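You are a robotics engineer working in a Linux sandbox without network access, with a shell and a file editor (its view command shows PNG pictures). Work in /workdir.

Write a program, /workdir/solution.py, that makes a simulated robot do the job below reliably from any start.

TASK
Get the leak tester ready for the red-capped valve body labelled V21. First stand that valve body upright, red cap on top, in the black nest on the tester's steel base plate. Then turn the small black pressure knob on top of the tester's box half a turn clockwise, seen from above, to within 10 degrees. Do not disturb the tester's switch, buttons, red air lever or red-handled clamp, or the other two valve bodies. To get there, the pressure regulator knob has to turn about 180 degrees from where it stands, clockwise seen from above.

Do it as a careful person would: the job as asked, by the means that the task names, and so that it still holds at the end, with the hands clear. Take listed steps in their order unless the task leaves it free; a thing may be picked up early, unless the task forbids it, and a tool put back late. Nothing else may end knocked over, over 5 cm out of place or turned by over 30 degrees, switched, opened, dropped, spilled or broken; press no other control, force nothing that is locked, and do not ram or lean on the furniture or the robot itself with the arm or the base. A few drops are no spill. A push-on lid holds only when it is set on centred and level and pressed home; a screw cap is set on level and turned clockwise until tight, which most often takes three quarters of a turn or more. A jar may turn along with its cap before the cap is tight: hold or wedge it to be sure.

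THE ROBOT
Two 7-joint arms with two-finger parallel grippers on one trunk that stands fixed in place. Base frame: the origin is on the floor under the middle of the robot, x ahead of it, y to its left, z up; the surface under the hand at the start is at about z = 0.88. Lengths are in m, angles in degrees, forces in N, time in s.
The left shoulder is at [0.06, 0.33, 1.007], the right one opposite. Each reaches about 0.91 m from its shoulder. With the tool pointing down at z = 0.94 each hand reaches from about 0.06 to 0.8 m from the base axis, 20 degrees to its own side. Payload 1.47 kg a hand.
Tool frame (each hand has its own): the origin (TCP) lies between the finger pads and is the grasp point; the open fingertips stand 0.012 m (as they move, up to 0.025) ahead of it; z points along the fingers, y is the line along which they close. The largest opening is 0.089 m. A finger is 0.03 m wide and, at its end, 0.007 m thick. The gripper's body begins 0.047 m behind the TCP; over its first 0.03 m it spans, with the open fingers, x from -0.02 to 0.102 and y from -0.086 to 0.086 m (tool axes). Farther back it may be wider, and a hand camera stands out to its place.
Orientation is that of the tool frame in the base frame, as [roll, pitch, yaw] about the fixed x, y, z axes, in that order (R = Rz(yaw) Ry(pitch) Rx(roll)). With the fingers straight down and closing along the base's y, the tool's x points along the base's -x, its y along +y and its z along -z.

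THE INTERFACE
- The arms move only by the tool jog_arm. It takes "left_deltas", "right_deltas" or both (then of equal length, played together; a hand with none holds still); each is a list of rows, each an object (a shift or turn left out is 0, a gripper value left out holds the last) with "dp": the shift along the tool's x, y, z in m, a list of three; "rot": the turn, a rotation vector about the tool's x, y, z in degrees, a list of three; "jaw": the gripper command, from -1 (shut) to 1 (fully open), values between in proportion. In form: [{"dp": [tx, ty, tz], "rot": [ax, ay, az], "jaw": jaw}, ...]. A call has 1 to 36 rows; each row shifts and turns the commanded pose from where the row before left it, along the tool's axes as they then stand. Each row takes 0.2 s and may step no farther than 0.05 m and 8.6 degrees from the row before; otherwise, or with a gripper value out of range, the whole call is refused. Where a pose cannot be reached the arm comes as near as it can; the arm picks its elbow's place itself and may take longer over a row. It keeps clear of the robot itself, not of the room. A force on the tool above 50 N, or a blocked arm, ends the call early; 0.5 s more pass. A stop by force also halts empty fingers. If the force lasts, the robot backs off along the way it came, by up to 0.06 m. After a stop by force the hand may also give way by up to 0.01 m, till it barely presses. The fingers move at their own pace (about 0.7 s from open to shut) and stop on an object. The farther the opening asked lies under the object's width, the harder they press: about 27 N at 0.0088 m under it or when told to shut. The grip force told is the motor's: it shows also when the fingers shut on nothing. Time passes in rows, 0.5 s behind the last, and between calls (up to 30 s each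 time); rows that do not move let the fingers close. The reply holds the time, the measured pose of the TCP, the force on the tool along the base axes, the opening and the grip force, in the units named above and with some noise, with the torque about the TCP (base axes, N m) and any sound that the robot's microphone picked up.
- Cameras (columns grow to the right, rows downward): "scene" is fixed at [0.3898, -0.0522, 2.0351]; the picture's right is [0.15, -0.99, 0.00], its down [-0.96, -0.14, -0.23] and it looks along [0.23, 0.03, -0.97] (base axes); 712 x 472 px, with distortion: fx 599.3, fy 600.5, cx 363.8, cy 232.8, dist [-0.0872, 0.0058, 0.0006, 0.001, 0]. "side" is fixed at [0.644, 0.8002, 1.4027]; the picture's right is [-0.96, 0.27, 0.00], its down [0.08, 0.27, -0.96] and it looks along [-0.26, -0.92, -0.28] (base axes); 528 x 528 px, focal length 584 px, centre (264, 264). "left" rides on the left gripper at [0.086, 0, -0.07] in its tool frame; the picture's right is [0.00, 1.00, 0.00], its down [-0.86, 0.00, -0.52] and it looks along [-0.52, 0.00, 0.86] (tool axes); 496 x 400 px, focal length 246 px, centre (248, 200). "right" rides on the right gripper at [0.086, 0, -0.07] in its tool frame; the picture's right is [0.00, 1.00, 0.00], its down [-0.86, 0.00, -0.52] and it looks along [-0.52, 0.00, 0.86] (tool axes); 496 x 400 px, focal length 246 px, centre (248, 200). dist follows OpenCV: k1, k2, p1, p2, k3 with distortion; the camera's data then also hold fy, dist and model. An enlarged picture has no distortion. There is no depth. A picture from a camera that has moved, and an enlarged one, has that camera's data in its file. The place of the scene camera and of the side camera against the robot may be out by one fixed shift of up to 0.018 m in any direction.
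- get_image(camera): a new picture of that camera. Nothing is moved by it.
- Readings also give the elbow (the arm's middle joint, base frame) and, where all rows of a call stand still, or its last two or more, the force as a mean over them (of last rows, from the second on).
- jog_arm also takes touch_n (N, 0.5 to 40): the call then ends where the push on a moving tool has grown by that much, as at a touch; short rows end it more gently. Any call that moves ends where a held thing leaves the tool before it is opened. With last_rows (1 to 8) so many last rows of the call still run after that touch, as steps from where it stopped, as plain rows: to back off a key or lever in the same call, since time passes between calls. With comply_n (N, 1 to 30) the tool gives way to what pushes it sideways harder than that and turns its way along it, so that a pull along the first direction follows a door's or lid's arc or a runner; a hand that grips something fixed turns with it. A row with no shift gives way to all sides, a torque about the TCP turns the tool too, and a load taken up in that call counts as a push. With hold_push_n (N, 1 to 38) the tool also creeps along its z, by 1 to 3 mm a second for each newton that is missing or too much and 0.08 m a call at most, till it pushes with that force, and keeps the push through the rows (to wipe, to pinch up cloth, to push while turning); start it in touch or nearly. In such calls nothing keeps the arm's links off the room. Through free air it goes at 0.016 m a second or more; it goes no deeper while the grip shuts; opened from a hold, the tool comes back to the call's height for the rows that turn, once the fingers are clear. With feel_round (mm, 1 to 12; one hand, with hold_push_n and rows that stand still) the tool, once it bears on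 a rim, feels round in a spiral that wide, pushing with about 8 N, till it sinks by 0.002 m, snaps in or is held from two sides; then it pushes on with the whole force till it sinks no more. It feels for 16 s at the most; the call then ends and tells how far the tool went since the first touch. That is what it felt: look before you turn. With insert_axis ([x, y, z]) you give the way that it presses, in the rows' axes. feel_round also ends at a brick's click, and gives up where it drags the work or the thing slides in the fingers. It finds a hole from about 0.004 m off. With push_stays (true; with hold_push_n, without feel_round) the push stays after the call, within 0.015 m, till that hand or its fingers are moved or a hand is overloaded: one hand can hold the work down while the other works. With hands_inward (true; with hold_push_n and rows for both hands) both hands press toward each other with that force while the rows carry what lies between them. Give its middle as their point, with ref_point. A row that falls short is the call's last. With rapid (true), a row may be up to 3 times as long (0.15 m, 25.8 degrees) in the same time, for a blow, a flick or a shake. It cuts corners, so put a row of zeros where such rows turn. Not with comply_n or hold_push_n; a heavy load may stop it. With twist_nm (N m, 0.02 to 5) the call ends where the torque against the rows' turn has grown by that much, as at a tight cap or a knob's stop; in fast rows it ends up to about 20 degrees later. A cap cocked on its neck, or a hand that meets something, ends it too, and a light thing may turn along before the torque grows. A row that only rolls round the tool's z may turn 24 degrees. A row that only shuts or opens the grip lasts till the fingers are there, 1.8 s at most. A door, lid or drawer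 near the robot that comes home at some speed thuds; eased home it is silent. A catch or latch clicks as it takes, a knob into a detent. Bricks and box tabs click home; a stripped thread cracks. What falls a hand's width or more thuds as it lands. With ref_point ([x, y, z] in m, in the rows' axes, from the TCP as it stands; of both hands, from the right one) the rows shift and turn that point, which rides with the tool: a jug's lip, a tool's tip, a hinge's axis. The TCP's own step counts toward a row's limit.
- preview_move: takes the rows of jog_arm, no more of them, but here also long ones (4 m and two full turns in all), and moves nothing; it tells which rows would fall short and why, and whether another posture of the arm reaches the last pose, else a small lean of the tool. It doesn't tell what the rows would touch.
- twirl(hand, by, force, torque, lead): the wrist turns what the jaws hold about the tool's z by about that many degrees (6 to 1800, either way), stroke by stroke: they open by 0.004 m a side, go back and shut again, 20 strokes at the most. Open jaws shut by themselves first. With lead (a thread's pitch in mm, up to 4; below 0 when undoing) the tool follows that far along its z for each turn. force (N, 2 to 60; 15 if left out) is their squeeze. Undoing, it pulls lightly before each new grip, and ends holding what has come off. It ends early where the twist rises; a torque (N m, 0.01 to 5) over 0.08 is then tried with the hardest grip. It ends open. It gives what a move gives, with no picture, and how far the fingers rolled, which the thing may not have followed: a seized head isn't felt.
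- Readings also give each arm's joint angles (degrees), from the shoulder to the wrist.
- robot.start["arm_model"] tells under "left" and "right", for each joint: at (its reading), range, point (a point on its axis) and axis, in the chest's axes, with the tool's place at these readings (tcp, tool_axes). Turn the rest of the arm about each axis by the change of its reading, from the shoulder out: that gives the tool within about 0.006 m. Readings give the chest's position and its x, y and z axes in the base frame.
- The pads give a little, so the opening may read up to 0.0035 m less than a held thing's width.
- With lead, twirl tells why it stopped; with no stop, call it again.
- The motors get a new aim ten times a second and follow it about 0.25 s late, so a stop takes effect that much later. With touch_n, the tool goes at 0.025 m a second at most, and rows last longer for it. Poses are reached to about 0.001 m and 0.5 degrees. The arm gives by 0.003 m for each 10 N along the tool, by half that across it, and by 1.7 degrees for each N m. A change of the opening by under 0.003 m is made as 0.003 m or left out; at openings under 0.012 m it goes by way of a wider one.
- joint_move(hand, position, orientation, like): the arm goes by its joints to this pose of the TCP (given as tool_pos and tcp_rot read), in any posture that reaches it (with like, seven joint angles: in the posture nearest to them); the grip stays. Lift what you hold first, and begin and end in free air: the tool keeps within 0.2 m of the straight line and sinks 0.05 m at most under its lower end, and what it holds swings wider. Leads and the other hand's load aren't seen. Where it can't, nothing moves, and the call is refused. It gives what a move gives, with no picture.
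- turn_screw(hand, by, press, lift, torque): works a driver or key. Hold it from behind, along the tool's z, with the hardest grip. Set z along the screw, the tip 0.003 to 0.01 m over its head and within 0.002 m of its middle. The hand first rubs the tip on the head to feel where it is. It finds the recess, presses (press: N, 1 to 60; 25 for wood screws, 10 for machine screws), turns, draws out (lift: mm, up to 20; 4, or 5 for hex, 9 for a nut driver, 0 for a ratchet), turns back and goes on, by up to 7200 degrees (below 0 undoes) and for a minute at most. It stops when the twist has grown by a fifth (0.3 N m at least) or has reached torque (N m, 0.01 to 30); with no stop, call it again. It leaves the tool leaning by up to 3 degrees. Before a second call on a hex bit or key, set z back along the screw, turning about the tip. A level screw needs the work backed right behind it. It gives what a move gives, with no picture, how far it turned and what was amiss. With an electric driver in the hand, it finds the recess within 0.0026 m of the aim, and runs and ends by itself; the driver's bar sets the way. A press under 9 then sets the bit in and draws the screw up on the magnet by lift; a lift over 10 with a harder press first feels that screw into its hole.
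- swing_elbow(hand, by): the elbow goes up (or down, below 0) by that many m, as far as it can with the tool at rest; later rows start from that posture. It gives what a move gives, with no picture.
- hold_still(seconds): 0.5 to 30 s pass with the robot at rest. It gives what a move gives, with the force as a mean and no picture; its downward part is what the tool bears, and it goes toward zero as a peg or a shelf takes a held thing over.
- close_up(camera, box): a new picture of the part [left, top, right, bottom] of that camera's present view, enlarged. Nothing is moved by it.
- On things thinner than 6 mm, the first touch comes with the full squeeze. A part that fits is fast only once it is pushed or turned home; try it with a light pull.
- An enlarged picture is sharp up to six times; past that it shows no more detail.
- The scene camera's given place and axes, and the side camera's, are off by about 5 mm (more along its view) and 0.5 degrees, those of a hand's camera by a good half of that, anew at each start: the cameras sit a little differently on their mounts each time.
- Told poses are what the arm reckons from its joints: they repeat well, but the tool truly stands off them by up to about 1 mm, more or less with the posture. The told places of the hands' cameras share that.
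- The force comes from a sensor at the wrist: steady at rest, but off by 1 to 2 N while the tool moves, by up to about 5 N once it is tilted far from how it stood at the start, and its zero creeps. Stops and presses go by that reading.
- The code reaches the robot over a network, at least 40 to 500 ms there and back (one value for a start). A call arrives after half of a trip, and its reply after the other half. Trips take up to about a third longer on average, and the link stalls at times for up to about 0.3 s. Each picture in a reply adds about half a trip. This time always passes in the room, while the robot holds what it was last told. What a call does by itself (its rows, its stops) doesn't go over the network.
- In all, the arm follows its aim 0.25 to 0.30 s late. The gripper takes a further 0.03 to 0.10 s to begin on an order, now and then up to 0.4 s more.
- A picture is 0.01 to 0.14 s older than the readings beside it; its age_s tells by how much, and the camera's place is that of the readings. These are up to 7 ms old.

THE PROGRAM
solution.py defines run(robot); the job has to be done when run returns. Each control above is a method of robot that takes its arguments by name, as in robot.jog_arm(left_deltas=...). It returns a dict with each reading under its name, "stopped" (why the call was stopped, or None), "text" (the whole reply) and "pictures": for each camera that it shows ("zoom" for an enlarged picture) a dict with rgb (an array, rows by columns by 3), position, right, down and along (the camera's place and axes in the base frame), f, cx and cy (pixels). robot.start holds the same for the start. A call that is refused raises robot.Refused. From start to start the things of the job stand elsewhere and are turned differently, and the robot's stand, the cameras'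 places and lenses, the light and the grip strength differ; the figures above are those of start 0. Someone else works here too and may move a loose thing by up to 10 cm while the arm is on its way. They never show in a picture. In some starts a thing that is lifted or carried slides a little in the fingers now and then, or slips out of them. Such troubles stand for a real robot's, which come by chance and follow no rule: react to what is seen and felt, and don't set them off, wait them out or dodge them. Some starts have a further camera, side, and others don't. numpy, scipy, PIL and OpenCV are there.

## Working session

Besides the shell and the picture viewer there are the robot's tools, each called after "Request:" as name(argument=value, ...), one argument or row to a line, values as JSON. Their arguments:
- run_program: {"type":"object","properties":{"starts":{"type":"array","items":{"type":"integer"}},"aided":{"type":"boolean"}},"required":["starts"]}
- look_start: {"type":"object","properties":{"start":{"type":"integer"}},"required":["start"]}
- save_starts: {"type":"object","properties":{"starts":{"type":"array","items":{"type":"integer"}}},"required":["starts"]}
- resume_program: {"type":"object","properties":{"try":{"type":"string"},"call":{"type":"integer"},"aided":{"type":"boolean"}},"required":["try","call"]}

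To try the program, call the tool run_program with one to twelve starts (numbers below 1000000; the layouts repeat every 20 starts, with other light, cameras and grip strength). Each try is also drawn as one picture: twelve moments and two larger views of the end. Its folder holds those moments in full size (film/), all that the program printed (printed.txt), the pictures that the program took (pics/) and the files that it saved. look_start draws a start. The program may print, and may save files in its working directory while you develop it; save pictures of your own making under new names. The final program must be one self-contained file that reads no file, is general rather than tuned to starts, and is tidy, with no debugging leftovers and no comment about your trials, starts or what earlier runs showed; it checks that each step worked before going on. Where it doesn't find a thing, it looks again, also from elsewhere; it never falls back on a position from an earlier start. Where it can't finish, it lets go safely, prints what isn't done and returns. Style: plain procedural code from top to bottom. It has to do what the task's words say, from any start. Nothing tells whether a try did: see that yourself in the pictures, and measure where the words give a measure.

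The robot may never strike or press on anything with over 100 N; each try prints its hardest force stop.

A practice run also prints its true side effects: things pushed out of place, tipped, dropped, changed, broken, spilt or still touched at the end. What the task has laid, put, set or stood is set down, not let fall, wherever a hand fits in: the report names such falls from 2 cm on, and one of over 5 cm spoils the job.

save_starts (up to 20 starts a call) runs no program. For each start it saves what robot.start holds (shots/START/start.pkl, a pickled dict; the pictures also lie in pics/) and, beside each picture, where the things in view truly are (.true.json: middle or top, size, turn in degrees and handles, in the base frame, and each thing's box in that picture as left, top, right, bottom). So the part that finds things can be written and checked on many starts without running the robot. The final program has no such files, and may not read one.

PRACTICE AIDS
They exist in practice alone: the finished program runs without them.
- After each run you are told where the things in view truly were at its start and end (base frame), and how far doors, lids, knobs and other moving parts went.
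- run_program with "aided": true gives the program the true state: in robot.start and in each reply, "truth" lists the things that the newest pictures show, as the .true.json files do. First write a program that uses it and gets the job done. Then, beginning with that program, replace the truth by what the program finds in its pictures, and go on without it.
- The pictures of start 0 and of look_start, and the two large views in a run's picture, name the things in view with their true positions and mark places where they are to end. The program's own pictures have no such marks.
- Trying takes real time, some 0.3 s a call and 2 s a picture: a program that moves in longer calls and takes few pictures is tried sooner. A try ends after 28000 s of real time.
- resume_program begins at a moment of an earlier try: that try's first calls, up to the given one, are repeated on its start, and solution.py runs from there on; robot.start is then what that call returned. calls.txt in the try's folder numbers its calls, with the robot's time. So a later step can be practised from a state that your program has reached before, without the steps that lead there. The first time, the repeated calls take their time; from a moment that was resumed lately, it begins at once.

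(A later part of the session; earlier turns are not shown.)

```bash
cd /workdir; cat w/p1.py
```

```text
"""Stand valve body V21 in the leak tester's nest, then give the pressure knob half a turn.

Lengths are in m and angles in degrees; a pose is a 4 x 4 matrix. The frame of a valve body lies
in its foot under the cap, x pointing away from its label. The frame of the nest lies in the floor
of its pocket, x pointing toward the clamp, so that the two coincide when the body is seated.
"""
from itertools import product
from types import SimpleNamespace

import cv2
import numpy as np
from numpy.linalg import inv, norm
from scipy.ndimage import maximum_filter
from scipy.optimize import least_squares
from scipy.spatial.transform import Rotation

WANTED_DIGIT = "1"                      # the labels differ only in their last character
KNOB_TURN = 180.0

BENCH_Z = 0.88
NEST_Z = BENCH_Z + 0.024
RIM = 0.0085                            # depth of the pocket
NEST_HALF = (0.0435, 0.0319)
KNOB_ON_TESTER = np.array([0.079, -0.147, 0.178])    # the knob's foot in the nest's frame
KNOB_SKIRT = (0.0209, 0.003)            # radius, height
KNOB_TOP = (0.0175, 0.0235)
BODY_WIDTH = 0.038
CAP_MIDDLE = 0.068                      # height above the body's foot
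CAP_OFFSET = 0.0008                     # the cap's axis stands this far behind the middle of the foot
LABEL_MIDDLE = np.array([-0.030, 0.0, 0.032])

# What the hand has to keep off. The tester's parts as (low x, y), (high x, y), top in the nest's frame:
# base plate, nest, clamp and case. A valve body as (radius, top): block, then collar with cap.
TESTER = (((-0.072, -0.340), (0.210, 0.068), -0.010), ((-0.044, -0.032), (0.044, 0.032), RIM),
          ((0.045, -0.022), (0.170, 0.022), 0.300), ((0.012, -0.340), (0.260, -0.095), 0.210))
BODY_TIERS = ((0.036, 0.050), (0.018, 0.077))
MARGIN = 0.007

# The label's characters as pen strokes, in mm to the right of and below each one's own origin.
STROKES = {
    "V": [(-2.8, -6.1), (0.0, 1.0), (2.8, -6.1)],
    "1": [(-2.0, -4.7), (0.5, -6.2), (0.5, 1.0), (-2.0, 1.0), (2.7, 1.0)],
    "2": [(-2.1, -4.7), (-1.6, -5.8), (0.0, -6.3), (1.6, -5.8), (2.1, -4.5), (1.5, -3.0),
          (-1.2, -0.8), (-2.1, 1.0), (2.3, 1.0)],
    "3": [(-2.1, -4.8), (-1.5, -5.9), (0.0, -6.3), (1.5, -5.9), (2.0, -4.7), (1.3, -3.2),
          (-0.5, -2.8), (1.5, -2.3), (2.2, -0.6), (1.6, 0.7), (0.0, 1.1), (-1.6, 0.7), (-2.2, -0.5)],
}

SHOULDERS = {"left": np.array([0.06, 0.33, 1.007]), "right": np.array([0.06, -0.33, 1.007])}
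FULL_OPENING = 0.0887
LOOSE_OPENING = 0.060
GRIP_OPENING = 0.029                    # full force on the block, yet too wide to catch the cap
GRIP_HEIGHT = 0.043                     # of the grasp point above the body's foot
BODY_LEAN = 20.0                        # gives the reach to the nest and keeps the wrist off the clamp
CLEARANCE = 0.016                       # under the body while it is carried
RUN_IN = 0.115                          # the last stretch of the way runs along the nest's axis
NUDGES = 0.0008 * np.array([(0, 0), (0, 0), (1, 0), (-1, 0), (0, 1), (0, -1), (1, 1), (-1, -1), (1, -1), (-1, 1)])
KNOB_LEAN = 38.0                        # the knob is beyond the reach of an upright hand
KNOB_STROKE = 47.0
ATTEMPTS = 10
STRETCHES = 14


class Trouble(Exception):
    """A step did not work; the text says how."""


# ---------------------------------------------------------------- geometry

def frame(position=(0, 0, 0), yaw=0.0, pitch=0.0, roll=0.0):
    pose = np.eye(4)
    pose[:3, :3] = Rotation.from_euler("xyz", [roll, pitch, yaw], degrees=True).as_matrix()
    pose[:3, 3] = position
    return pose


def apply(pose, points):
    return np.asarray(points, float) @ pose[:3, :3].T + pose[:3, 3]


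def yaw_of(pose):
    return np.degrees(np.arctan2(pose[1, 0], pose[0, 0]))


def tilt_of(pose):
    return np.degrees(np.arccos(np.clip(pose[2, 2], -1, 1)))


def wrap(angle):
    return (angle + 180) % 360 - 180


def difference(a, b):
    """Distance and angle between two poses."""
    turn = Rotation.from_matrix(a[:3, :3].T @ b[:3, :3])
    return norm(a[:3, 3] - b[:3, 3]), np.degrees(turn.magnitude())


def leaning(position, lean, heading=0.0):
    """Tool pose with the fingers down, tipped toward the heading, and the camera trailing."""
    return frame(position, heading, -lean) @ frame(pitch=180)


def lean_of(pose):
    """How far the fingers of a tool pose are tipped toward +x."""
    return np.degrees(np.arctan2(pose[0, 2], -pose[2, 2]))


def bearing(origin, point):
    return np.degrees(np.arctan2(point[1] - origin[1], point[0] - origin[0]))


def raised(pose, height):
    return frame((0, 0, height)) @ pose


# ---------------------------------------------------------------- pictures

def with_channels(picture):
    """Adds a brightness channel and one that answers to red but not to orange or brass."""
    rgb = picture["rgb"].astype(np.float32)
    grey = rgb.mean(2)
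    r, g, b = rgb.transpose(2, 0, 1)
    return dict(picture, grey=grey, red=100 * (r - np.maximum(g, b) - abs(g - b)) / (grey + 30))


def project(picture, points):
    """Array coordinates (column, row) of points given in the base frame."""
    d = np.asarray(points) - picture["position"]
    depth = np.maximum(d @ picture["along"], 1e-3)
    x, y = d @ picture["right"] / depth, d @ picture["down"] / depth
    if "dist" in picture:
        k1, k2, p1, p2, k3 = picture["dist"]
        r2 = np.minimum(x * x + y * y, 2.0)
        gain = 1 + r2 * (k1 + r2 * (k2 + r2 * k3))
        x, y = (x * gain + 2 * p1 * x * y + p2 * (r2 + 2 * x * x),
                y * gain + 2 * p2 * x * y + p1 * (r2 + 2 * y * y))
    return np.stack([picture["cx"] + picture["f"] * x,
                     picture["cy"] + picture.get("fy", picture["f"]) * y], -1) - 0.5


def sample(picture, channel, pixels):
    image = picture[channel]
    pixels = np.clip(pixels, -1e4, 1e4).astype(np.float32)
    return cv2.remap(image, pixels, None, cv2.INTER_LINEAR, borderValue=float(image[::8, ::8].mean()))


def grid(half_x, half_y, cell):
    """Points of a level grid round the origin; x grows with the row and y with the column."""
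    nx, ny = round(half_x / cell), round(half_y / cell)
    x, y = np.mgrid[-nx:nx + 1, -ny:ny + 1] * cell
    return np.stack([x, y, np.zeros_like(x)], -1)


def view(picture, points, channel="grey"):
    """What the picture shows at each point of a grid."""
    return sample(picture, channel, project(picture, points))


def likeness(image, template):
    """Normalised correlation with the template centred on each pixel."""
    rows, columns = template.shape[0] // 2, template.shape[1] // 2
    scores = cv2.matchTemplate(image, template.astype(np.float32), cv2.TM_CCOEFF_NORMED)
    return np.pad(np.nan_to_num(scores), ((rows, rows), (columns, columns)), constant_values=-1)


def peak(scores):
    index = np.unravel_index(np.argmax(scores), scores.shape)
    return scores[index], index


def on_level(picture, point, z):
    """Where the line of sight through a point meets the height z."""
    eye = picture["position"]
    return eye + (point - eye) * (z - eye[2]) / (point[2] - eye[2])


# ---------------------------------------------------------------- fitting outlines to pictures

def edge(a, b, bright, pieces, red=False):
    """An edge as rows of start, end, bright side (1 right, -1 left, 0 either) and channel."""
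    ends = np.linspace(a, b, pieces + 1)
    return np.c_[ends[:-1], ends[1:], np.full(pieces, bright), np.full(pieces, red)]


def around(radius, z, angle):
    return radius * np.cos(angle), radius * np.sin(angle), z


def front_panel(x, half_width, bottom, top, across, upward):
    """Outline of a light label on a face that looks toward -x."""
    corners = [(x, half_width, top), (x, -half_width, top), (x, -half_width, bottom), (x, half_width, bottom)]
    return [edge(corners[i], corners[(i + 1) % 4], 1, (across, upward)[i % 2]) for i in range(4)]


def nest_outline(eye):
    x, y = NEST_HALF
    edges = front_panel(-0.0437, 0.029, -0.0072, 0.005, 8, 2)
    edges += [edge((0.0438, 0.029, RIM), (0.0438, -0.029, RIM), -1, 8),
              edge((-0.043, -0.029, -0.0118), (-0.043, 0.029, -0.0118), -1, 8),
              edge((0.032, 0.018, RIM), (0.032, -0.018, RIM), -1, 5),
              edge((-0.032, -0.018, RIM), (-0.032, 0.018, RIM), 0, 5)]
    edges += [edge((0.003 - x, side * y, RIM), (x - 0.003, side * y, RIM), -side, 10)
              for side in (1, -1) if side * eye[1] < y]
    return np.vstack(edges)


def body_outline(eye):
    x = LABEL_MIDDLE[0]
    edges = front_panel(x, 0.015, 0.024, 0.040, 6, 4)
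    edges += [edge((x, 0.017, 0.0445), (x, -0.017, 0.0445), 0, 6),
              edge((x, 0.017, 0.0188), (x, -0.017, 0.0188), -1, 6),
              edge((-0.031, 0.002, 0.0007), (-0.031, -0.016, 0.0007), 0, 4)]
    # The hole in the lower block.
    hole = [(-0.031, 0.0029 + 0.0024 * np.cos(a), 0.0093 + 0.0024 * np.sin(a)) for a in np.linspace(0, 2 * np.pi, 9)]
    edges += [edge(a, b, -1, 1) for a, b in zip(hole, hole[1:])]
    # Both sides of the straight strokes of the "V" and of the foot of the "2".
    for a, b in (((x, 0.0101, 0.0381), (x, 0.0080, 0.0323)), ((x, 0.0064, 0.0323), (x, 0.0044, 0.0381)),
                 ((x, 0.0005, 0.0309), (x, -0.0033, 0.0309))):
        side = np.cross((1, 0, 0), np.subtract(b, a))
        side *= 0.0008 / norm(side)
        edges += [edge(a + side, b + side, 1, 2), edge(a - side, b - side, -1, 2)]
    # The cap's flanks and the far rim of its top.
    toward = np.arctan2(eye[1], eye[0])
    flank = np.arccos(0.0106 / max(norm(eye[:2]), 0.011))
    edges += [edge(around(0.0106, 0.064, toward + side * flank), around(0.0106, 0.074, toward + side * flank),
                   -side, 4, red=True) for side in (1, -1)]
    rim = toward + np.pi + np.linspace(-1.3, 1.3, 9)
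    edges += [edge(around(0.0103, 0.0762, a), around(0.0103, 0.0762, b), -1, 1, red=True)
              for a, b in zip(rim, rim[1:])]
    return np.vstack(edges)


def knob_outline(eye):
    """The silhouette, made of the skirt or the top, whichever stands out farther."""
    magnified = (eye[2] - KNOB_SKIRT[1]) / (eye[2] - KNOB_TOP[1])
    edges = []
    for angle in np.radians(np.arange(0, 360, 12)):
        top_reach = magnified * KNOB_TOP[0] + (1 - magnified) * np.dot(eye, around(1, 0, angle))
        circle = KNOB_TOP if top_reach > KNOB_SKIRT[0] else KNOB_SKIRT
        edges.append(edge(around(*circle, angle - 0.1), around(*circle, angle + 0.1), 1, 1))
    return np.vstack(edges)


def knob_with_pointer_outline(eye):
    pointer = [edge((0.002, y, KNOB_TOP[1]), (0.0155, y, KNOB_TOP[1]), np.sign(y), 5) for y in (0.0008, -0.0008)]
    return np.vstack([knob_outline(eye)] + pointer)


def finger_outline(eye):
    """The fully open fingers in the tool's frame."""
    edges = []
    for side in (1, -1):
        y = side * (FULL_OPENING / 2 + 0.0002)
        edges += [edge((0.011, y, 0.0112), (-0.011, y, 0.0112), side, 5),
                  edge((-0.0153, y, 0.007), (-0.0153, y, -0.019), side, 6),
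                  edge((0.0152, y + side * 0.0074, -0.007), (0.0152, y + side * 0.0066, 0.008), side, 5),
                  edge((0.0152, y + side * 0.0065, 0.0101), (0.0152, y + side * 0.0025, 0.0101), side, 2)]
    return np.vstack(edges)


def find_edges(picture, pose, edges, reach):
    """Searches across each edge, up to the reach, for the step in brightness that belongs to it."""
    a, b = (project(picture, apply(pose, ends)) for ends in (edges[:, :3], edges[:, 3:6]))
    run = b - a
    normal = run[:, ::-1] * (-1, 1) / np.maximum(norm(run, axis=1), 1e-6)[:, None]
    scale = picture["f"] / max((pose[:3, 3] - picture["position"]) @ picture["along"], 0.05)
    span = max(3, int(reach * scale))
    offsets = np.arange(-span - 3, span + 4)
    pixels = (a[:, None, None] + run[:, None, None] * np.linspace(0.1, 0.9, 9)[:, None, None]
              + normal[:, None, None] * offsets[:, None])
    red, grey = (sample(picture, channel, pixels.reshape(len(a), -1, 2)).reshape(pixels.shape[:3]).mean(1)
                 for channel in ("red", "grey"))
    profile = np.where(edges[:, 7:8] > 0, red, grey)
    step = (profile[:, 4:] - profile[:, :-4] + 1.5 * (profile[:, 3:-1] - profile[:, 1:-3])) / 2.5
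    step = np.where(edges[:, 6:7] == 0, abs(step), step * edges[:, 6:7])
    before, here, after, offsets = step[:, :-2], step[:, 1:-1], step[:, 2:], offsets[3:-3]
    strength = np.maximum(here, 0) * ((here >= before) & (here > after))
    best = np.arange(len(a)), np.argmax(np.sqrt(strength) * np.exp(-(offsets / span) ** 2), 1)
    bend = np.maximum(2 * here[best] - before[best] - after[best], 1e-6)
    shift = offsets[best[1]] + np.clip((after[best] - before[best]) / (2 * bend), -0.5, 0.5)
    pixel = (a + b) / 2 + normal * shift[:, None]
    in_view = ((pixel > 4) & (pixel < np.array(picture["grey"].shape[::-1]) - 5)).all(1)
    return SimpleNamespace(picture=picture, middle=(edges[:, :3] + edges[:, 3:6]) / 2, normal=normal, scale=scale,
                           pixel=pixel, weight=np.clip((strength[best] - 1.5) / 8, 0, 1) * in_view)


def edge_errors(found, pose):
    """How far each edge of the outline lies from the one found, in m."""
    return ((project(found.picture, apply(pose, found.middle)) - found.pixel) * found.normal).sum(1) / found.scale


def fit(pictures, outline, guess, spread, reaches=(0.003, 0.002, 0.001, 0.0007)):
    """Moves an outline onto its edges in the pictures; gives its pose and the share of edges that agree.

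    The spread tells how far the guess may be out: along its x, y, z and in yaw, pitch, roll.
    """
    def posed(x):
        x = x * spread
        return guess @ frame(x[:3], *x[3:])

    def residuals(x):
        pose = posed(x)
        errors = np.concatenate([edge_errors(found, pose) for found in founds])
        soft = reach / 3
        return np.r_[np.sign(errors) * np.sqrt(np.log1p((errors / soft) ** 2)) * soft / 0.0003 * weight, x]

    x = np.zeros(6)
    for reach in reaches:
        pose = posed(x)
        founds = [find_edges(picture, pose, outline(apply(inv(pose), picture["position"])), reach)
                  for picture in pictures]
        weight = np.concatenate([found.weight for found in founds])
        x = least_squares(residuals, x, max_nfev=15).x
    pose = posed(x)
    agree = [(abs(edge_errors(found, pose)) < max(0.0003, 1 / found.scale)) & (found.weight > 0.2) for found in founds]
    return pose, np.concatenate(agree).mean()


# ---------------------------------------------------------------- recognising things

def nest_likeness(image, yaw, cell):
    local = abs(apply(frame(yaw=-yaw), grid(0.056, 0.056, cell))[..., :2])
    return likeness(image, (local > NEST_HALF).any(-1))


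def knob_likeness(image, cell):
    return likeness(image, norm(grid(0.034, 0.034, cell), axis=-1) > 0.021)


def find_tester(picture):
    """The nest's rough pose: a dark block and a dark disc that stand to each other as on the tester."""
    cell = 0.003
    points = grid(0.50, 0.65, cell) + (0.65, 0, NEST_Z)
    low = view(picture, points)
    high = view(picture, points + (0, 0, KNOB_ON_TESTER[2] + 0.012))
    knobs = maximum_filter(knob_likeness(high, cell), 5)
    best, pose = 0.72, None
    for yaw in range(-90, 91, 3):
        offset = np.round(apply(frame(yaw=yaw), KNOB_ON_TESTER)[:2] / cell).astype(int)
        both = np.maximum(nest_likeness(low, yaw, cell), 0) * np.maximum(np.roll(knobs, -offset, (0, 1)), 0)
        score, index = peak(np.sqrt(both))
        if score > best:
            best, pose = score, frame(points[index], yaw)
    return pose, best


def find_nest(picture, rough):
    cell = 0.001
    points = apply(rough, grid(0.10, 0.10, cell) + (0, 0, RIM))
    image = view(picture, points)
    (_, index), yaw = max((peak(nest_likeness(image, yaw, cell)), yaw) for yaw in range(-8, 9, 2))
    guess = frame(points[index] - (0, 0, RIM), yaw_of(rough) + yaw)
    fits = [fit([picture], nest_outline, guess @ frame((shift, 0, 0)), (0.005, 0.005, 0.002, 4, 0, 0),
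                (0.005, 0.004, 0.002, 0.001)) for shift in (0, 0.006, -0.006, 0.012, -0.012)]
    return max(fits, key=lambda result: result[1])


def find_caps(picture):
    """Middles of the red caps in view, taking their bodies to stand on the bench."""
    cell = 0.001
    points = grid(0.40, 0.55, cell) + (0.55, 0.05, BENCH_Z + CAP_MIDDLE)
    mask = (cv2.GaussianBlur(view(picture, points, "red"), (0, 0), 1.5) > 35).astype(np.uint8)
    caps = []
    for contour in cv2.findContours(mask, cv2.RETR_EXTERNAL, cv2.CHAIN_APPROX_NONE)[0]:
        (column, row), sides, _ = cv2.minAreaRect(contour)
        point = points[0, 0] + (row * cell, column * cell, 0)
        sight = point - picture["position"]
        longest = 0.032 + 0.022 * norm(sight[:2]) / abs(sight[2])
        solid = cv2.contourArea(contour) > 0.65 * sides[0] * sides[1]
        if solid and 0.015 < min(sides) * cell < 0.033 and max(sides) * cell < longest:
            caps.append(point)
    return caps


def label_points(half_width, half_height, cell):
    """A grid on the label's face in the body's frame, laid out as the label is read."""
    below, rightward, _ = np.moveaxis(grid(half_height, half_width, cell), -1, 0)
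    return LABEL_MIDDLE + np.stack([np.zeros_like(below), -rightward, -below], -1)


def label_template(digit):
    """The label drawn with 0.5 mm to the pixel."""
    canvas = np.full((145, 285), 255, np.uint8)
    for character, origin in (("V", -7.2), ("2", 0.5), (digit, 7.45)):
        stroke = (np.array(STROKES[character]) + (origin, 0)) * 10 + (142, 72)
        cv2.polylines(canvas, [np.round(stroke).astype(np.int32)], False, 0, 16)
    canvas[112:136, 42:238] = 130
    return cv2.GaussianBlur(cv2.resize(canvas, (57, 29), interpolation=cv2.INTER_AREA), (0, 0), 0.7)


def match_label(picture, guesses, slack):
    """The guess at which a label is seen best, shifted onto that label by up to the slack."""
    template = np.mean([label_template(digit) for digit in "123"], 0)
    points = label_points(0.014 + slack, 0.007 + slack, 0.0005)
    best, pose = -np.inf, None
    for guess in guesses:
        if apply(inv(guess), picture["position"])[0] > 1.5 * LABEL_MIDDLE[0]:
            continue
        score, index = peak(likeness(view(picture, apply(guess, points)), template))
        shift = points[index] - LABEL_MIDDLE
        score -= 0.05 * norm(shift) / slack
        if score > best:
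            best, pose = score, guess @ frame(shift)
    return pose, best


def read_digit(picture, body):
    """The label's last character, or None where it is not plain."""
    image = view(picture, apply(body, label_points(0.015, 0.008, 0.0005)))[:25, 36:56]
    scores = sorted((peak(likeness(image, label_template(digit)[:21, 36:51]))[0], digit) for digit in "123")
    return scores[-1][1] if scores[-1][0] > 0.65 and scores[-1][0] > scores[-2][0] + 0.08 else None


def locate_body(picture, guesses, slack):
    """Pose and last label character of a body that lies near one of the guesses, or two Nones."""
    pose, score = match_label(picture, guesses, slack)
    if score < 0.5:
        return None, None
    fits = []
    for _ in range(3):
        pose, agree = fit([picture], body_outline, pose, (0.005, 0.005, 0.005, 6, 6, 6))
        fits.append((pose, agree))
    pose, agree = max(fits, key=lambda result: result[1])
    digit = read_digit(picture, pose)
    return (pose, digit) if agree > 0.55 and digit else (None, None)


def body_under_cap(picture, cap):
    """Tries the poses that put a body's cap on this line of sight: upright ones, then tilted ones."""
    facing = bearing(picture["position"], cap)
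    middles = [on_level(picture, cap, BENCH_Z + CAP_MIDDLE + lift) for lift in (0, 0.012, 0.024, 0.034)]
    for yaws, tilts in ((range(-66, 67, 6), [0]), (range(-48, 49, 8), range(-27, 28, 9))):
        guesses = [frame(middle, facing + yaw, pitch, roll) @ frame((0, 0, -CAP_MIDDLE))
                   for middle, yaw, pitch, roll in product(middles, yaws, tilts, tilts)]
        body, digit = locate_body(picture, guesses, 0.004)
        if digit:
            break
    return body, digit


def track_body(picture, expected):
    """The wanted body's pose near where it is expected, or None."""
    guesses = [expected @ frame((shift, 0, 0.04), 0, pitch) @ frame((0, 0, -0.04))
               for shift, pitch in product(np.arange(-0.028, 0.022, 0.004), range(-24, 25, 6))]
    for tries, slack in (([expected], 0.003), (guesses, 0.028)):
        body, digit = locate_body(picture, tries, slack)
        if digit == WANTED_DIGIT:
            return body
    return None


def find_knob(picture, rough, slack):
    """The knob's pose, with x along its white pointer, or None."""
    cell = 0.001
    points = grid(0.034 + slack, 0.034 + slack, cell) + rough[:3, 3] + (0, 0, 0.012)
    _, index = peak(knob_likeness(view(picture, points), cell))
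    knob, _ = fit([picture], knob_outline, frame(points[index] - (0, 0, 0.012)), (0.004, 0.004, 0.002, 0, 0, 0))
    spokes = np.array([[around(radius, KNOB_TOP[1], angle) for radius in np.linspace(0.006, 0.014, 9)]
                       for angle in np.radians(np.arange(360))])
    light = view(picture, apply(knob, spokes)).mean(1)
    if light.max() < np.median(light) + 20:
        return None
    pointer = np.degrees(np.angle(np.exp(1j * np.radians(np.arange(360))) @ (light > (light.max() + np.median(light)) / 2)))
    knob, agree = fit([picture], knob_with_pointer_outline, knob @ frame(yaw=pointer),
                      (0.001, 0.001, 0.001, 8, 0, 0), (0.001, 0.0007))
    return knob if agree > 0.6 else None
```

```bash
cd /workdir; cat w/p2.py | head -420
```

```text
# ---------------------------------------------------------------- moving and looking

def tool_pose(job, hand):
    roll, pitch, yaw = job.readings[hand + "_tcp_rot"]
    return frame(job.readings[hand + "_tool_pos"], yaw, pitch, roll)


def part_way(a, b, share):
    rotation = Rotation.from_matrix(a[:3, :3].T @ b[:3, :3]).as_rotvec()
    pose = frame(a[:3, 3] + share * (b[:3, 3] - a[:3, 3]))
    pose[:3, :3] = a[:3, :3] @ Rotation.from_rotvec(share * rotation).as_matrix()
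    return pose


def jog(job, hand, poses, step=0.04, turn=7.0, **stops):
    """Leads the tool through the poses and lets it settle; gives why it stopped early, or None.

    Rows count from the commanded pose, about which the measured one scatters. So they start from the
    last aim, drawn a little toward the measured pose, unless the two have come apart.
    """
    here, aim = tool_pose(job, hand), job.aims.pop(hand, None)
    close = aim is not None and np.all(np.less(difference(aim, here), (0.0025, 1.5)))
    path = [part_way(aim, here, 0.3) if close else here]
    for goal in poses:
        start = path[-1]
        count = int(np.max(np.divide(difference(start, goal), (step, turn)))) + 1
        path += [part_way(start, goal, share) for share in np.arange(1, count + 1) / count]
    steps = [inv(a) @ b for a, b in zip(path, path[1:])] + [np.eye(4)] * 2
    rows = [{"dp": pose[:3, 3].tolist(), "rot": Rotation.from_matrix(pose[:3, :3]).as_rotvec(True).tolist()}
            for pose in steps]
    for first in range(0, len(rows), 36):
        job.readings = job.robot.jog_arm(**{hand + "_deltas": rows[first:first + 36]}, **stops)
        stopped = job.readings["stopped"]
        if stopped:
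            job.readings = job.robot.hold_still(seconds=0.5)
            return stopped
    job.aims[hand] = path[-1]
    return None


def move(job, hand, poses, **options):
    """As jog, for moves that have to arrive."""
    stopped = jog(job, hand, poses, **options)
    distance, angle = difference(tool_pose(job, hand), poses[-1])
    if stopped or distance > 0.006 or angle > 4:
        raise Trouble(stopped or f"the {hand} hand did not reach its place")


def set_opening(job, hand, opening):
    job.readings = job.robot.jog_arm(**{hand + "_deltas": [{"jaw": 2 * opening / FULL_OPENING - 1}]})
    job.readings = job.robot.hold_still(seconds=0.5)


def look(job, hand, target=None, radius=0.0):
    """A picture of a hand's camera; with a target, enlarged to that radius round it."""
    tool = tool_pose(job, hand)
    if target is None:
        picture = job.robot.get_image(camera=hand)["pictures"][hand]
    else:
        camera = job.robot.start["pictures"][hand]
        roll, pitch, yaw = job.robot.start[hand + "_tcp_rot"]
        as_at_start = apply(frame(job.robot.start[hand + "_tool_pos"], yaw, pitch, roll) @ inv(tool), target)
        size = np.array(camera["rgb"].shape[1::-1])
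        depth = max((as_at_start - camera["position"]) @ camera["along"], 0.05)
        half = size / 2 * np.clip(2 * radius * camera["f"] / depth / size[1], 1 / 6, 1)
        middle = np.clip(project(camera, as_at_start), half, size - half)
        box = np.round(np.r_[middle - half, middle + half]).astype(int).tolist()
        picture = job.robot.close_up(camera=hand, box=box)["pictures"]["zoom"]
    return with_channels(dict(picture, position=picture["position"] + tool[:3, :3] @ job.camera_shift[hand]))


def calibrate(job, hand, pictures):
    """Finds how far a camera sits off its told place, from the open fingers against several backgrounds."""
    brightest = np.max([picture["rgb"] for picture in [job.robot.start["pictures"][hand], *pictures]], 0)
    tool = tool_pose(job, hand)
    fingers, agree = fit([with_channels(dict(pictures[-1], rgb=brightest))], finger_outline, tool,
                         (0.004, 0.004, 0.004, 0, 0, 0), (0.008, 0.005, 0.002, 0.001))
    if agree > 0.5:
        job.camera_shift[hand] = job.camera_shift[hand] - apply(inv(tool), fingers[:3, 3])


# ---------------------------------------------------------------- keeping clear

def box_points(low, high):
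    axes = [np.linspace(a, b, int((b - a) / 0.014) + 2) for a, b in zip(low, high)]
    return np.stack(np.meshgrid(*axes), -1).reshape(-1, 3)


def hand_points(opening):
    """Points that fill fingertips, knuckles, gripper body, camera and wrist, in the tool's frame."""
    y = opening / 2
    parts = ((-0.015, 0.015, y + 0.010, -0.010, 0.023), (-0.020, 0.020, y + 0.030, -0.047, -0.010),
             (-0.020, 0.040, y + 0.042, -0.090, -0.047), (0.040, 0.102, 0.045, -0.090, -0.047),
             (-0.042, 0.042, 0.042, -0.200, -0.090))
    return np.vstack([box_points((back, -side, rear), (front, side, ahead)) for back, front, side, rear, ahead in parts])


def floor_under(job, points):
    """The height of what stands under each point or close beside it."""
    floor = np.full(len(points), BENCH_Z)
    local = apply(inv(job.nest), points)[:, :2]
    for low, high, top in TESTER:
        inside = ((local > np.subtract(low, MARGIN)) & (local < np.add(high, MARGIN))).all(1)
        floor = np.maximum(floor, inside * (NEST_Z + top))
    for cap, (radius, top) in product(job.caps, BODY_TIERS):
        floor = np.maximum(floor, (norm(points[:, :2] - cap[:2], axis=1) < radius + MARGIN) * (BENCH_Z + top))
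    return floor


def headroom(job, pose, points):
    """How far a set of points that rides on the pose could still go down."""
    points = apply(pose, points)
    return (points[:, 2] - floor_under(job, points)).min()


def survey_pose(job, ahead=0.0, leftward=0.0):
    return leaning((0.36 + ahead, job.nest[1, 3] + 0.13 + leftward, BENCH_Z + 0.30), 0)


def travel(job, goal):
    """Takes the empty left hand to a viewpoint, by way of the survey pose if something is in between."""
    here, hand = tool_pose(job, "left"), hand_points(FULL_OPENING)
    between = [frame(share * (here[:3, 3] - goal[:3, 3])) @ goal for share in np.linspace(0, 1, 12)]
    blocked = min(headroom(job, pose, hand) for pose in between) < 0
    jog(job, "left", [survey_pose(job), goal] if blocked else [goal])


# ---------------------------------------------------------------- finding the nest and the body

def locate_tester(job):
    for camera in ("scene", "right", "left"):
        rough, _ = find_tester(with_channels(job.robot.start["pictures"][camera]))
        if rough is not None:
            return rough
    for y in (0.05, 0.20, 0.35):
        jog(job, "left", [leaning((0.42, y, BENCH_Z + 0.40), 0, -15)])
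        for picture in (look(job, "left"), with_channels(job.robot.get_image(camera="scene")["pictures"]["scene"])):
            rough, _ = find_tester(picture)
            if rough is not None:
                return rough
    raise Trouble("the tester was not found")


def measure_nest(job):
    """Looks at the nest from farther off, then from close by and with the hand set as for seating."""
    job.nest = locate_tester(job)
    move(job, "left", [survey_pose(job)])
    job.survey = look(job, "left")
    for offset in ((-0.08, 0, 0.13), (-0.12, 0.03, 0.16), (-0.10, -0.02, 0.11)):
        jog(job, "left", [job.nest @ leaning(offset, BODY_LEAN)])
        calibrate(job, "left", [job.survey, look(job, "left")])
        nest, agree = find_nest(look(job, "left", job.nest[:3, 3], 0.09), job.nest)
        if agree < 0.7:
            continue
        move(job, "left", [nest @ leaning((-0.02, 0, 0.07), BODY_LEAN)])
        nest, agree = fit([look(job, "left", nest[:3, 3], 0.05)], nest_outline, nest, (0.002, 0.002, 0.002, 2, 0, 0))
        if agree > 0.7:
            job.nest = nest @ frame((CAP_OFFSET, 0, 0))
            return
    raise Trouble("the nest was not found")


def loose_caps(job, picture):
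    """The caps in view, without the red parts of the tester and what lies behind it."""
    caps = []
    for cap in find_caps(picture):
        x, y, _ = apply(inv(job.nest), cap)
        if not (x > -0.04 and y < -0.07) and not (x > 0.06 and y < 0.06):
            caps.append(cap)
    return caps


def inspect_cap(job, cap):
    """Reads the label under a cap, from other sides if need be; gives pose and digit, or two Nones."""
    hand = hand_points(FULL_OPENING)
    for heading in (0, 45, max(bearing(SHOULDERS["left"], cap), -35)):
        views = [frame(cap, heading) @ leaning((-back, 0, 0.10), BODY_LEAN) for back in (0.04, 0.08, 0.12, 0.16, 0.20)]
        views = [pose for pose in views if headroom(job, pose, hand) > 0.02]
        if not views:
            continue
        travel(job, views[0])
        near = [seen for seen in loose_caps(job, look(job, "left")) if norm(seen - cap) < 0.045]
        if not near:
            break
        body, digit = body_under_cap(look(job, "left", near[0] - (0, 0, 0.03), 0.06), near[0])
        if digit:
            return body, digit
    return None, None


def find_body(job):
    """Surveys the bench and reads labels till it has the wanted body; job.caps then holds the others."""
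    for shift in ((0, 0), (-0.12, 0), (0.04, 0.18), (0, -0.16)):
        travel(job, survey_pose(job, *shift))
        job.survey = look(job, "left")
        job.caps = loose_caps(job, job.survey)
        for cap in sorted(job.caps, key=lambda cap: norm(cap[:2] - job.last_seen[:2])):
            body, digit = inspect_cap(job, cap)
            if digit == WANTED_DIGIT:
                job.caps = [other for other in job.caps if other is not cap]
                job.last_seen = body[:3, 3]
                return body
    raise Trouble("valve body V21 was not found standing anywhere")


def is_seated(job, body):
    distance, angle = difference(job.nest, body)
    return distance < 0.0045 and angle < 5


# ---------------------------------------------------------------- handling the body

def grasp_pose(body, lean):
    """Square to the body as far as the wrist's range allows; the closing fingers align the rest."""
    lowest = bearing(SHOULDERS["left"], body[:3, 3])
    twist = np.clip(yaw_of(body), lowest, lowest + 85) - yaw_of(body)
    squared = frame(body[:3, 3], yaw_of(body)) if tilt_of(body) < 3 else body
    squared = squared @ frame(yaw=twist)
    return squared, squared @ leaning((0, 0, GRIP_HEIGHT), lean), min(LOOSE_OPENING + 0.001 * abs(twist), FULL_OPENING)


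def approach_pose(grasp):
    return frame((-0.02, 0, 0.065)) @ grasp


def choose_lean(job, body):
    """The usual lean, or a steeper one where the camera would meet something."""
    rooms = {}
    for lean in (BODY_LEAN, 10, 0, -10):
        _, grasp, opening = grasp_pose(body, lean)
        rooms[lean] = min(headroom(job, grasp, hand_points(opening)), 0.002)
    return max(rooms, key=rooms.get)


def measure_grip(job):
    """Sees how the body now sits between the fingers; gives its pose."""
    if abs(job.readings["left_finger_gap"] - BODY_WIDTH) > 0.004:
        raise Trouble("the body is not held by its block")
    tool = tool_pose(job, "left")
    picture = look(job, "left", apply(tool @ job.grip, (-0.02, 0, 0.042)), 0.055)
    body = track_body(picture, tool @ job.grip)
    if body is None:
        raise Trouble("the body is not seen between the fingers")
    # Unless the body hangs askew, the flat pads leave it free only to shift and to pitch.
    in_body = inv(body) @ tool
    flat = tool @ inv(leaning(in_body[:3, 3], lean_of(in_body)))
    if difference(flat, body)[1] < 3:
        body, _ = fit([picture], body_outline, flat, (0.003, 0.003, 0.003, 0, 3, 0), (0.002, 0.001, 0.0007))
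    job.grip = inv(tool) @ body
    job.last_seen = body[:3, 3]
    return body


def pick_up(job, body):
    lean = choose_lean(job, body)
    jog(job, "left", [approach_pose(grasp_pose(body, lean)[1])])
    body = track_body(look(job, "left", apply(body, (0, 0, 0.04)), 0.05), body)
    if body is None:
        raise Trouble("the body is no longer where it was seen")
    squared, grasp, opening = grasp_pose(body, lean)
    set_opening(job, "left", opening)
    move(job, "left", [raised(grasp, 0.045), grasp], step=0.005, touch_n=8)
    now = track_body(look(job, "left", apply(body, (-0.02, 0, 0.042)), 0.055), body)
    if now is None or difference(now, body)[0] > 0.006:
        raise Trouble("the body moved before it was gripped")
    job.grip = inv(tool_pose(job, "left")) @ squared
    set_opening(job, "left", GRIP_OPENING)
    measure_grip(job)


def held_pose(job):
    return tool_pose(job, "left") @ job.grip


def grip_will_do(job):
    """Whether the hand's lean suits the nest, and the hold is deep enough for what is left of the way."""
    tool = inv(job.grip)
    deep = tool[2, 3] < GRIP_HEIGHT + 0.012 and abs(tool[0, 3]) < 0.012
    return abs(lean_of(tool) - BODY_LEAN) < 9 and (deep or norm((held_pose(job) - job.nest)[:2, 3]) < 0.04)


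def plan_carry(job, goal, run_in):
    """Upright body poses 2 cm apart, along the route on which the body can stay lowest."""
    load = np.vstack([box_points((-0.030, -0.019, 0), (0.030, 0.019, 0)), apply(inv(job.grip), hand_points(BODY_WIDTH))])
    start = held_pose(job)
    x, y, _ = apply(inv(goal), start[:3, 3])
    entry = max(x, -run_in) if abs(y) < 0.03 and x < 0.03 else -run_in
    wide = min(x, entry) - 0.06
    routes = []
    for bends in ([], [(x, 0)], [(entry, y)], [(wide, y), (wide, 0)]):
        corners = np.array([(x, y), *bends, (entry, 0), (0, 0)])
        points = np.vstack([corners[:1]] + [np.linspace(a, b, int(np.ceil(norm(b - a) / 0.02)) + 1)[1:]
                                            for a, b in zip(corners, corners[1:])])
        yaws = wrap(yaw_of(start) - yaw_of(goal)) * np.clip(1 - np.arange(len(points)) / min(len(points) - 1, 8), 0, 1)
        poses = [goal @ frame((*point, 0), yaw) for point, yaw in zip(points, yaws)]
        lifts = maximum_filter([CLEARANCE - headroom(job, pose, load) for pose in poses], 3)
        routes.append([raised(pose, lift) for pose, lift in zip(poses, lifts)])
    return min(routes, key=lambda route: sum(pose[2, 3] - BENCH_Z for pose in route))


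def carry_a_stretch(job, goal, run_in=0.0):
    """Goes on toward the goal, stopping at any change of the load, and checks the hold; True on arrival."""
    stations = [station @ inv(job.grip) for station in plan_carry(job, goal, run_in)[:8]]
    move(job, "left", stations[:1], step=0.01)
    jog(job, "left", stations[1:], step=0.021, touch_n=3)
    return norm((measure_grip(job) - goal)[:2, 3]) < 0.008


def lower_till_touch(job, goal, height):
    """Brings the body straight down on the goal from that height, till something bears it."""
    jog(job, "left", [raised(goal, lift) @ inv(job.grip) for lift in (height, -0.005)], step=0.002, touch_n=4.5)


def release(job):
    """Opens the left hand and takes it up and back, clear of the body."""
    set_opening(job, "left", max(LOOSE_OPENING, job.readings["left_finger_gap"]))
    job.grip = None
    here = tool_pose(job, "left")
    jog(job, "left", [raised(here, 0.04), approach_pose(here)], step=0.02)
    set_opening(job, "left", FULL_OPENING)


def bare_spot(job):
    """A place near the held body that shows nothing but the bench and leaves room for the hand."""
    room = np.vstack([box_points((-0.04, -0.03, 0), (0.04, 0.03, 0)),
                      apply(leaning((0, 0, GRIP_HEIGHT), BODY_LEAN), hand_points(FULL_OPENING))])
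    spots = []
    for x, y in product(np.arange(-0.34, -0.11, 0.02), np.arange(-0.04, 0.25, 0.02)):
        spot = raised(job.nest @ frame((x, y, 0)), BENCH_Z - job.nest[2, 3])
        seen = cv2.GaussianBlur(view(job.survey, apply(spot, grid(0.040, 0.030, 0.002))), (0, 0), 1)
        blocked = headroom(job, spot, room) < -0.001
        spots.append((2 * blocked + max(np.ptp(seen) / seen.mean(), 0.2) + norm(spot[:2, 3] - job.last_seen[:2]), spot))
    return min(spots, key=lambda spot: spot[0])[1]


def put_aside(job):
    """Stands the body on the bench, unless it has slid down on it already, so that it can be gripped afresh."""
    body = held_pose(job)
    if body[2, 3] > BENCH_Z + 0.004 or tilt_of(body) > 8 or choose_lean(job, body) != BODY_LEAN:
        spot = bare_spot(job)
        for _ in range(STRETCHES):
            if carry_a_stretch(job, spot):
                break
        height = held_pose(job)[2, 3] - BENCH_Z
        lower_till_touch(job, raised(held_pose(job), -height), height)
    release(job)


def bring_to_nest(job):
    """True once the body hangs over the nest; False if the hold has to be renewed first."""
    for _ in range(STRETCHES):
        if not grip_will_do(job):
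            return False
        if carry_a_stretch(job, job.nest, RUN_IN):
            return grip_will_do(job)
    raise Trouble("the body keeps meeting something on its way")


def insert(job):
    """Lowers the body into the pocket by feel; where it meets the rim, lifts it and tries again."""
    for nudge in NUDGES:
        goal = job.nest @ frame((*nudge, 0))
        move(job, "left", [raised(held_pose(job), 0.004) @ inv(job.grip), raised(goal, RIM + 0.005) @ inv(job.grip)],
             step=0.005)
        measure_grip(job)
        lower_till_touch(job, goal, RIM + 0.004)
        if is_seated(job, measure_grip(job)):
            return
    raise Trouble("the body does not go down into the nest")


def let_go(job):
    """Whatever the left hand still holds is set down where it is; then the hand rises."""
    if job.grip is not None and job.readings["left_finger_gap"] > GRIP_OPENING + 0.003:
        here = tool_pose(job, "left")
        set_opening(job, "left", GRIP_OPENING)
        if job.readings["left_wrist_force"][2] < job.empty_force - 1.5:
            jog(job, "left", [raised(here, BENCH_Z + 0.03 - here[2, 3])], step=0.003, touch_n=4)
    release(job)


def body_is_in_nest(job):
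    for offset in ((-0.02, 0, 0.11), (-0.05, 0.02, 0.14)):
        travel(job, job.nest @ leaning(offset, BODY_LEAN))
        body = track_body(look(job, "left", apply(job.nest, (0, 0, 0.04)), 0.05), job.nest)
        if body is not None:
            return is_seated(job, body)
    return False


def seat_body(job):
    for _ in range(ATTEMPTS):
        try:
            body = find_body(job)
            if is_seated(job, body):
                return
            job.empty_force = job.readings["left_wrist_force"][2]
            pick_up(job, body)
            if not bring_to_nest(job):
                put_aside(job)
                continue
            insert(job)
            release(job)
            if body_is_in_nest(job):
                return
        except Trouble as trouble:
            print("Starting over with the valve body:", trouble)
            let_go(job)
    raise Trouble("the valve body could not be seated")


# ---------------------------------------------------------------- turning the knob

def knob_grasp(knob, heading):
    """The right hand on the knob, leaning away from the shoulder with its camera on top."""
    return frame(knob[:3, 3], heading) @ leaning((-0.004, 0, 0.031), KNOB_LEAN) @ frame(yaw=180)
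```

```bash
cd /workdir; cat w/p2.py | tail -n +421; cat w/dev.py; cat w/brief.sh
```

```text
def knob_viewpoint(knob, heading):
    return raised(knob_grasp(knob, heading), 0.035) @ frame((0, 0, -0.07))


def measure_knob(job, rough, heading):
    for turn in (0, 15, -15):
        jog(job, "right", [knob_viewpoint(rough, heading + turn)])
        knob = find_knob(look(job, "right", apply(rough, (0, 0, 0.012)), 0.05), rough, 0.015)
        if knob is not None:
            return knob
    raise Trouble("the knob or its pointer was not found")


def stroke_knob(job, knob, heading, angle):
    """Grips the knob and turns it clockwise by the angle, about its own axis."""
    arc = [knob_grasp(knob, heading + offset) for offset in np.linspace(angle / 2, -angle / 2, 11)]
    move(job, "right", [raised(arc[0], 0.032)])
    move(job, "right", arc[:1], step=0.005, touch_n=8)
    set_opening(job, "right", GRIP_OPENING)
    if not 0.032 < job.readings["right_finger_gap"] < 0.046:
        raise Trouble("the fingers did not close on the knob")
    move(job, "right", arc[1:], twist_nm=0.6)


def release_knob(job):
    set_opening(job, "right", LOOSE_OPENING + 0.006)
    jog(job, "right", [raised(tool_pose(job, "right"), 0.032)], step=0.02)


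def turn_knob(job):
    """Turns in strokes and reads the pointer after each, till the half turn is made."""
    knob = job.nest @ frame(KNOB_ON_TESTER)
    heading = bearing(SHOULDERS["right"], knob[:3, 3])
    ready = leaning((0.45, -0.27, BENCH_Z + 0.37), 20, heading) @ frame(yaw=180)
    job.readings = job.robot.joint_move(hand="right", position=ready[:3, 3].tolist(), like=[10, -10, 0, 90, 0, 70, 0],
                                        orientation=Rotation.from_matrix(ready[:3, :3]).as_euler("xyz", True).tolist())
    job.readings = job.robot.hold_still(seconds=0.5)
    backdrop = look(job, "right")
    jog(job, "right", [knob_viewpoint(knob, heading)])
    calibrate(job, "right", [backdrop, look(job, "right")])
    knob, remaining = measure_knob(job, knob, heading), KNOB_TURN
    for _ in range(12):
        if abs(remaining) < 3:
            break
        try:
            stroke_knob(job, knob, heading, remaining / np.ceil(abs(remaining) / KNOB_STROKE))
        except Trouble as trouble:
            print("Looking at the knob again:", trouble)
        release_knob(job)
        before, knob = knob, measure_knob(job, knob, heading)
        remaining -= wrap(yaw_of(before) - yaw_of(knob))
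    jog(job, "right", [ready])
    if abs(remaining) > 8:
        raise Trouble(f"the knob stands {remaining:.0f} degrees short of the half turn")
    return KNOB_TURN - remaining


# ---------------------------------------------------------------- the job

def run(robot):
    job = SimpleNamespace(robot=robot, readings=robot.start, aims={},
                          camera_shift={"left": np.zeros(3), "right": np.zeros(3)},
                          nest=None, survey=None, caps=[], last_seen=np.zeros(3), grip=None, empty_force=0.0)
    undone = ["standing V21 in the nest", "turning the knob"]
    try:
        measure_nest(job)
        seat_body(job)
        undone.pop(0)
        travel(job, survey_pose(job, leftward=0.08))
        turned = turn_knob(job)
        undone = ["keeping V21 in the nest"]
        if not body_is_in_nest(job):
            seat_body(job)
        travel(job, survey_pose(job))
        print(f"Done: V21 stands in the nest, and the knob is turned {turned:.0f} degrees clockwise.")
    except (Trouble, robot.Refused) as trouble:
        if job.grip is not None:
            let_go(job)
        if job.readings["right_finger_gap"] < LOOSE_OPENING:
            release_knob(job)
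        print(f"Not done: {' and '.join(undone)} ({trouble}).")


# ======== DEV LOGGING (not part of the final program)
import pickle, time, sys, traceback
_LOG = []
_OUT = open("out.txt", "w")
def _p(*a): print(*a, file=_OUT, flush=True)
def _sh(P):
    if P is None: return "None"
    return f'{np.round(P[:3,3]*1000,1).tolist()} ypr{np.round(Rotation.from_matrix(P[:3,:3]).as_euler("xyz",degrees=True)[::-1],1).tolist()}'
class _Spy:
    def __init__(s, r): s._r = r; s.start = r.start; s.Refused = r.Refused; s.last = r.start; s.pic = None
    def __getattr__(s, n):
        f = getattr(s._r, n)
        def g(**k):
            who = [x.name for x in traceback.extract_stack()[:-1] if not x.name.startswith(("_", "<"))]
            who = ">".join(who[-3:])
            r = f(**k)
            if r["pictures"]:
                _LOG.append((who, {k: v for k, v in s.last.items() if k not in ("pictures", "arm_model")}, r)); s.pic = r
                _p(f"  pic#{len(_LOG)-1}", who)
            else:
                s.last = r
                h = "right" if "right_deltas" in k or k.get("hand") == "right" else "left"
                if n != "hold_still":
                    _p(f"{r['t']:6.1f}", who, h[0], r[h+"_tool_pos"], r[h+"_tcp_rot"], "F", r[h+"_wrist_force"], "gap", r[h+"_finger_gap"], "j", np.round(r[h+"_joint angles"]).astype(int).tolist(), (r["stopped"] or "")[:90], r.get("sound", ""))
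            return r
        return g
def _truth(name, P):
    T = [t for t in (_spy.pic or {}).get("truth", []) if name in t["name"]]
    if not T or P is None: return ""
    if name == "knob": return f"TRUE err {np.round((P[:3,3]-T[0]['pivot'])*1000,1)} now {T[0]['now']} sum {yaw_of(P)+T[0]['now']:.1f}"
    m = apply(P, (0, 0, 0.0355)); t = min(T, key=lambda t: norm(t["centre"]-m))
    return f"TRUE err {np.round((m-t['centre'])*1000,1)} yaw {t['yaw']+90} tilt {t['tilt']}"
def _wrap(name, show):
    f = globals()[name]
    def _g(*a, **k):
        t = time.process_time(); r = f(*a, **k); _p("    ", name, show(a, r), f"({time.process_time()-t:.1f}s)"); return r
    globals()[name] = _g
_wrap("find_nest", lambda a, r: f"{_sh(r[0])} {r[1]:.2f}")
_wrap("calibrate", lambda a, r: np.round(a[0].camera_shift[a[1]]*1000, 1))
_wrap("measure_nest", lambda a, r: _sh(a[0].nest))
_wrap("loose_caps", lambda a, r: np.round(np.array(r)*1000).tolist())
_wrap("body_under_cap", lambda a, r: f"{_sh(r[0])} {r[1]} {_truth('valve body', r[0])}")
_wrap("track_body", lambda a, r: f"{_sh(r)} {_truth('valve body', r)}")
_wrap("measure_grip", lambda a, r: f"tool in body {np.round(inv(a[0].grip)[:3,3]*1000,1)} lean {lean_of(inv(a[0].grip)):.1f} rel {np.round((inv(a[0].nest)@r)[:3,3]*1000,1)}")
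_wrap("choose_lean", lambda a, r: r)
_wrap("plan_carry", lambda a, r: [np.round(s[:3,3]*1000).astype(int).tolist() for s in r[::3]])
_wrap("bare_spot", lambda a, r: _sh(r))
_wrap("find_knob", lambda a, r: f"{_sh(r)} {_truth('knob', r)}")
_fit = fit
def fit(pictures, outline, *a, **k):
    r = _fit(pictures, outline, *a, **k)
    if outline in (nest_outline, finger_outline) and sys._getframe(1).f_code.co_name in ("insert", "measure_nest", "calibrate"): _p("     fit", outline.__name__, _sh(r[0]), f"{r[1]:.2f}")
    return r
_run = run
def run(robot):
    global _spy
    _spy = _Spy(robot)
    _LOG.append(("start", {}, robot.start))
    try: _run(_spy)
    finally: pickle.dump(_LOG, open("log.pkl", "wb"))
#!/bin/bash
# short view of the valve part of a dev log
grep -vE "pic#|knob|loose_caps|plan_carry|set_opening" runs/$1/out.txt | grep -E "^    |stopped" | sed -E 's/ \([0-9.]+s\)//; s/j \[[^]]*\] //; s/\(left hand\): the force on the tool changed by as much as was aske/TOUCH/; s/^ +//' | awk '/^track_body/{t=$0;next} /^measure_grip/{sub(/track_body /,"",t); sub(/measure_grip tool in body/,"G"); print t, $0; t="";next} {if(t!="")print t; t=""; print}' | cut -c1-190
```

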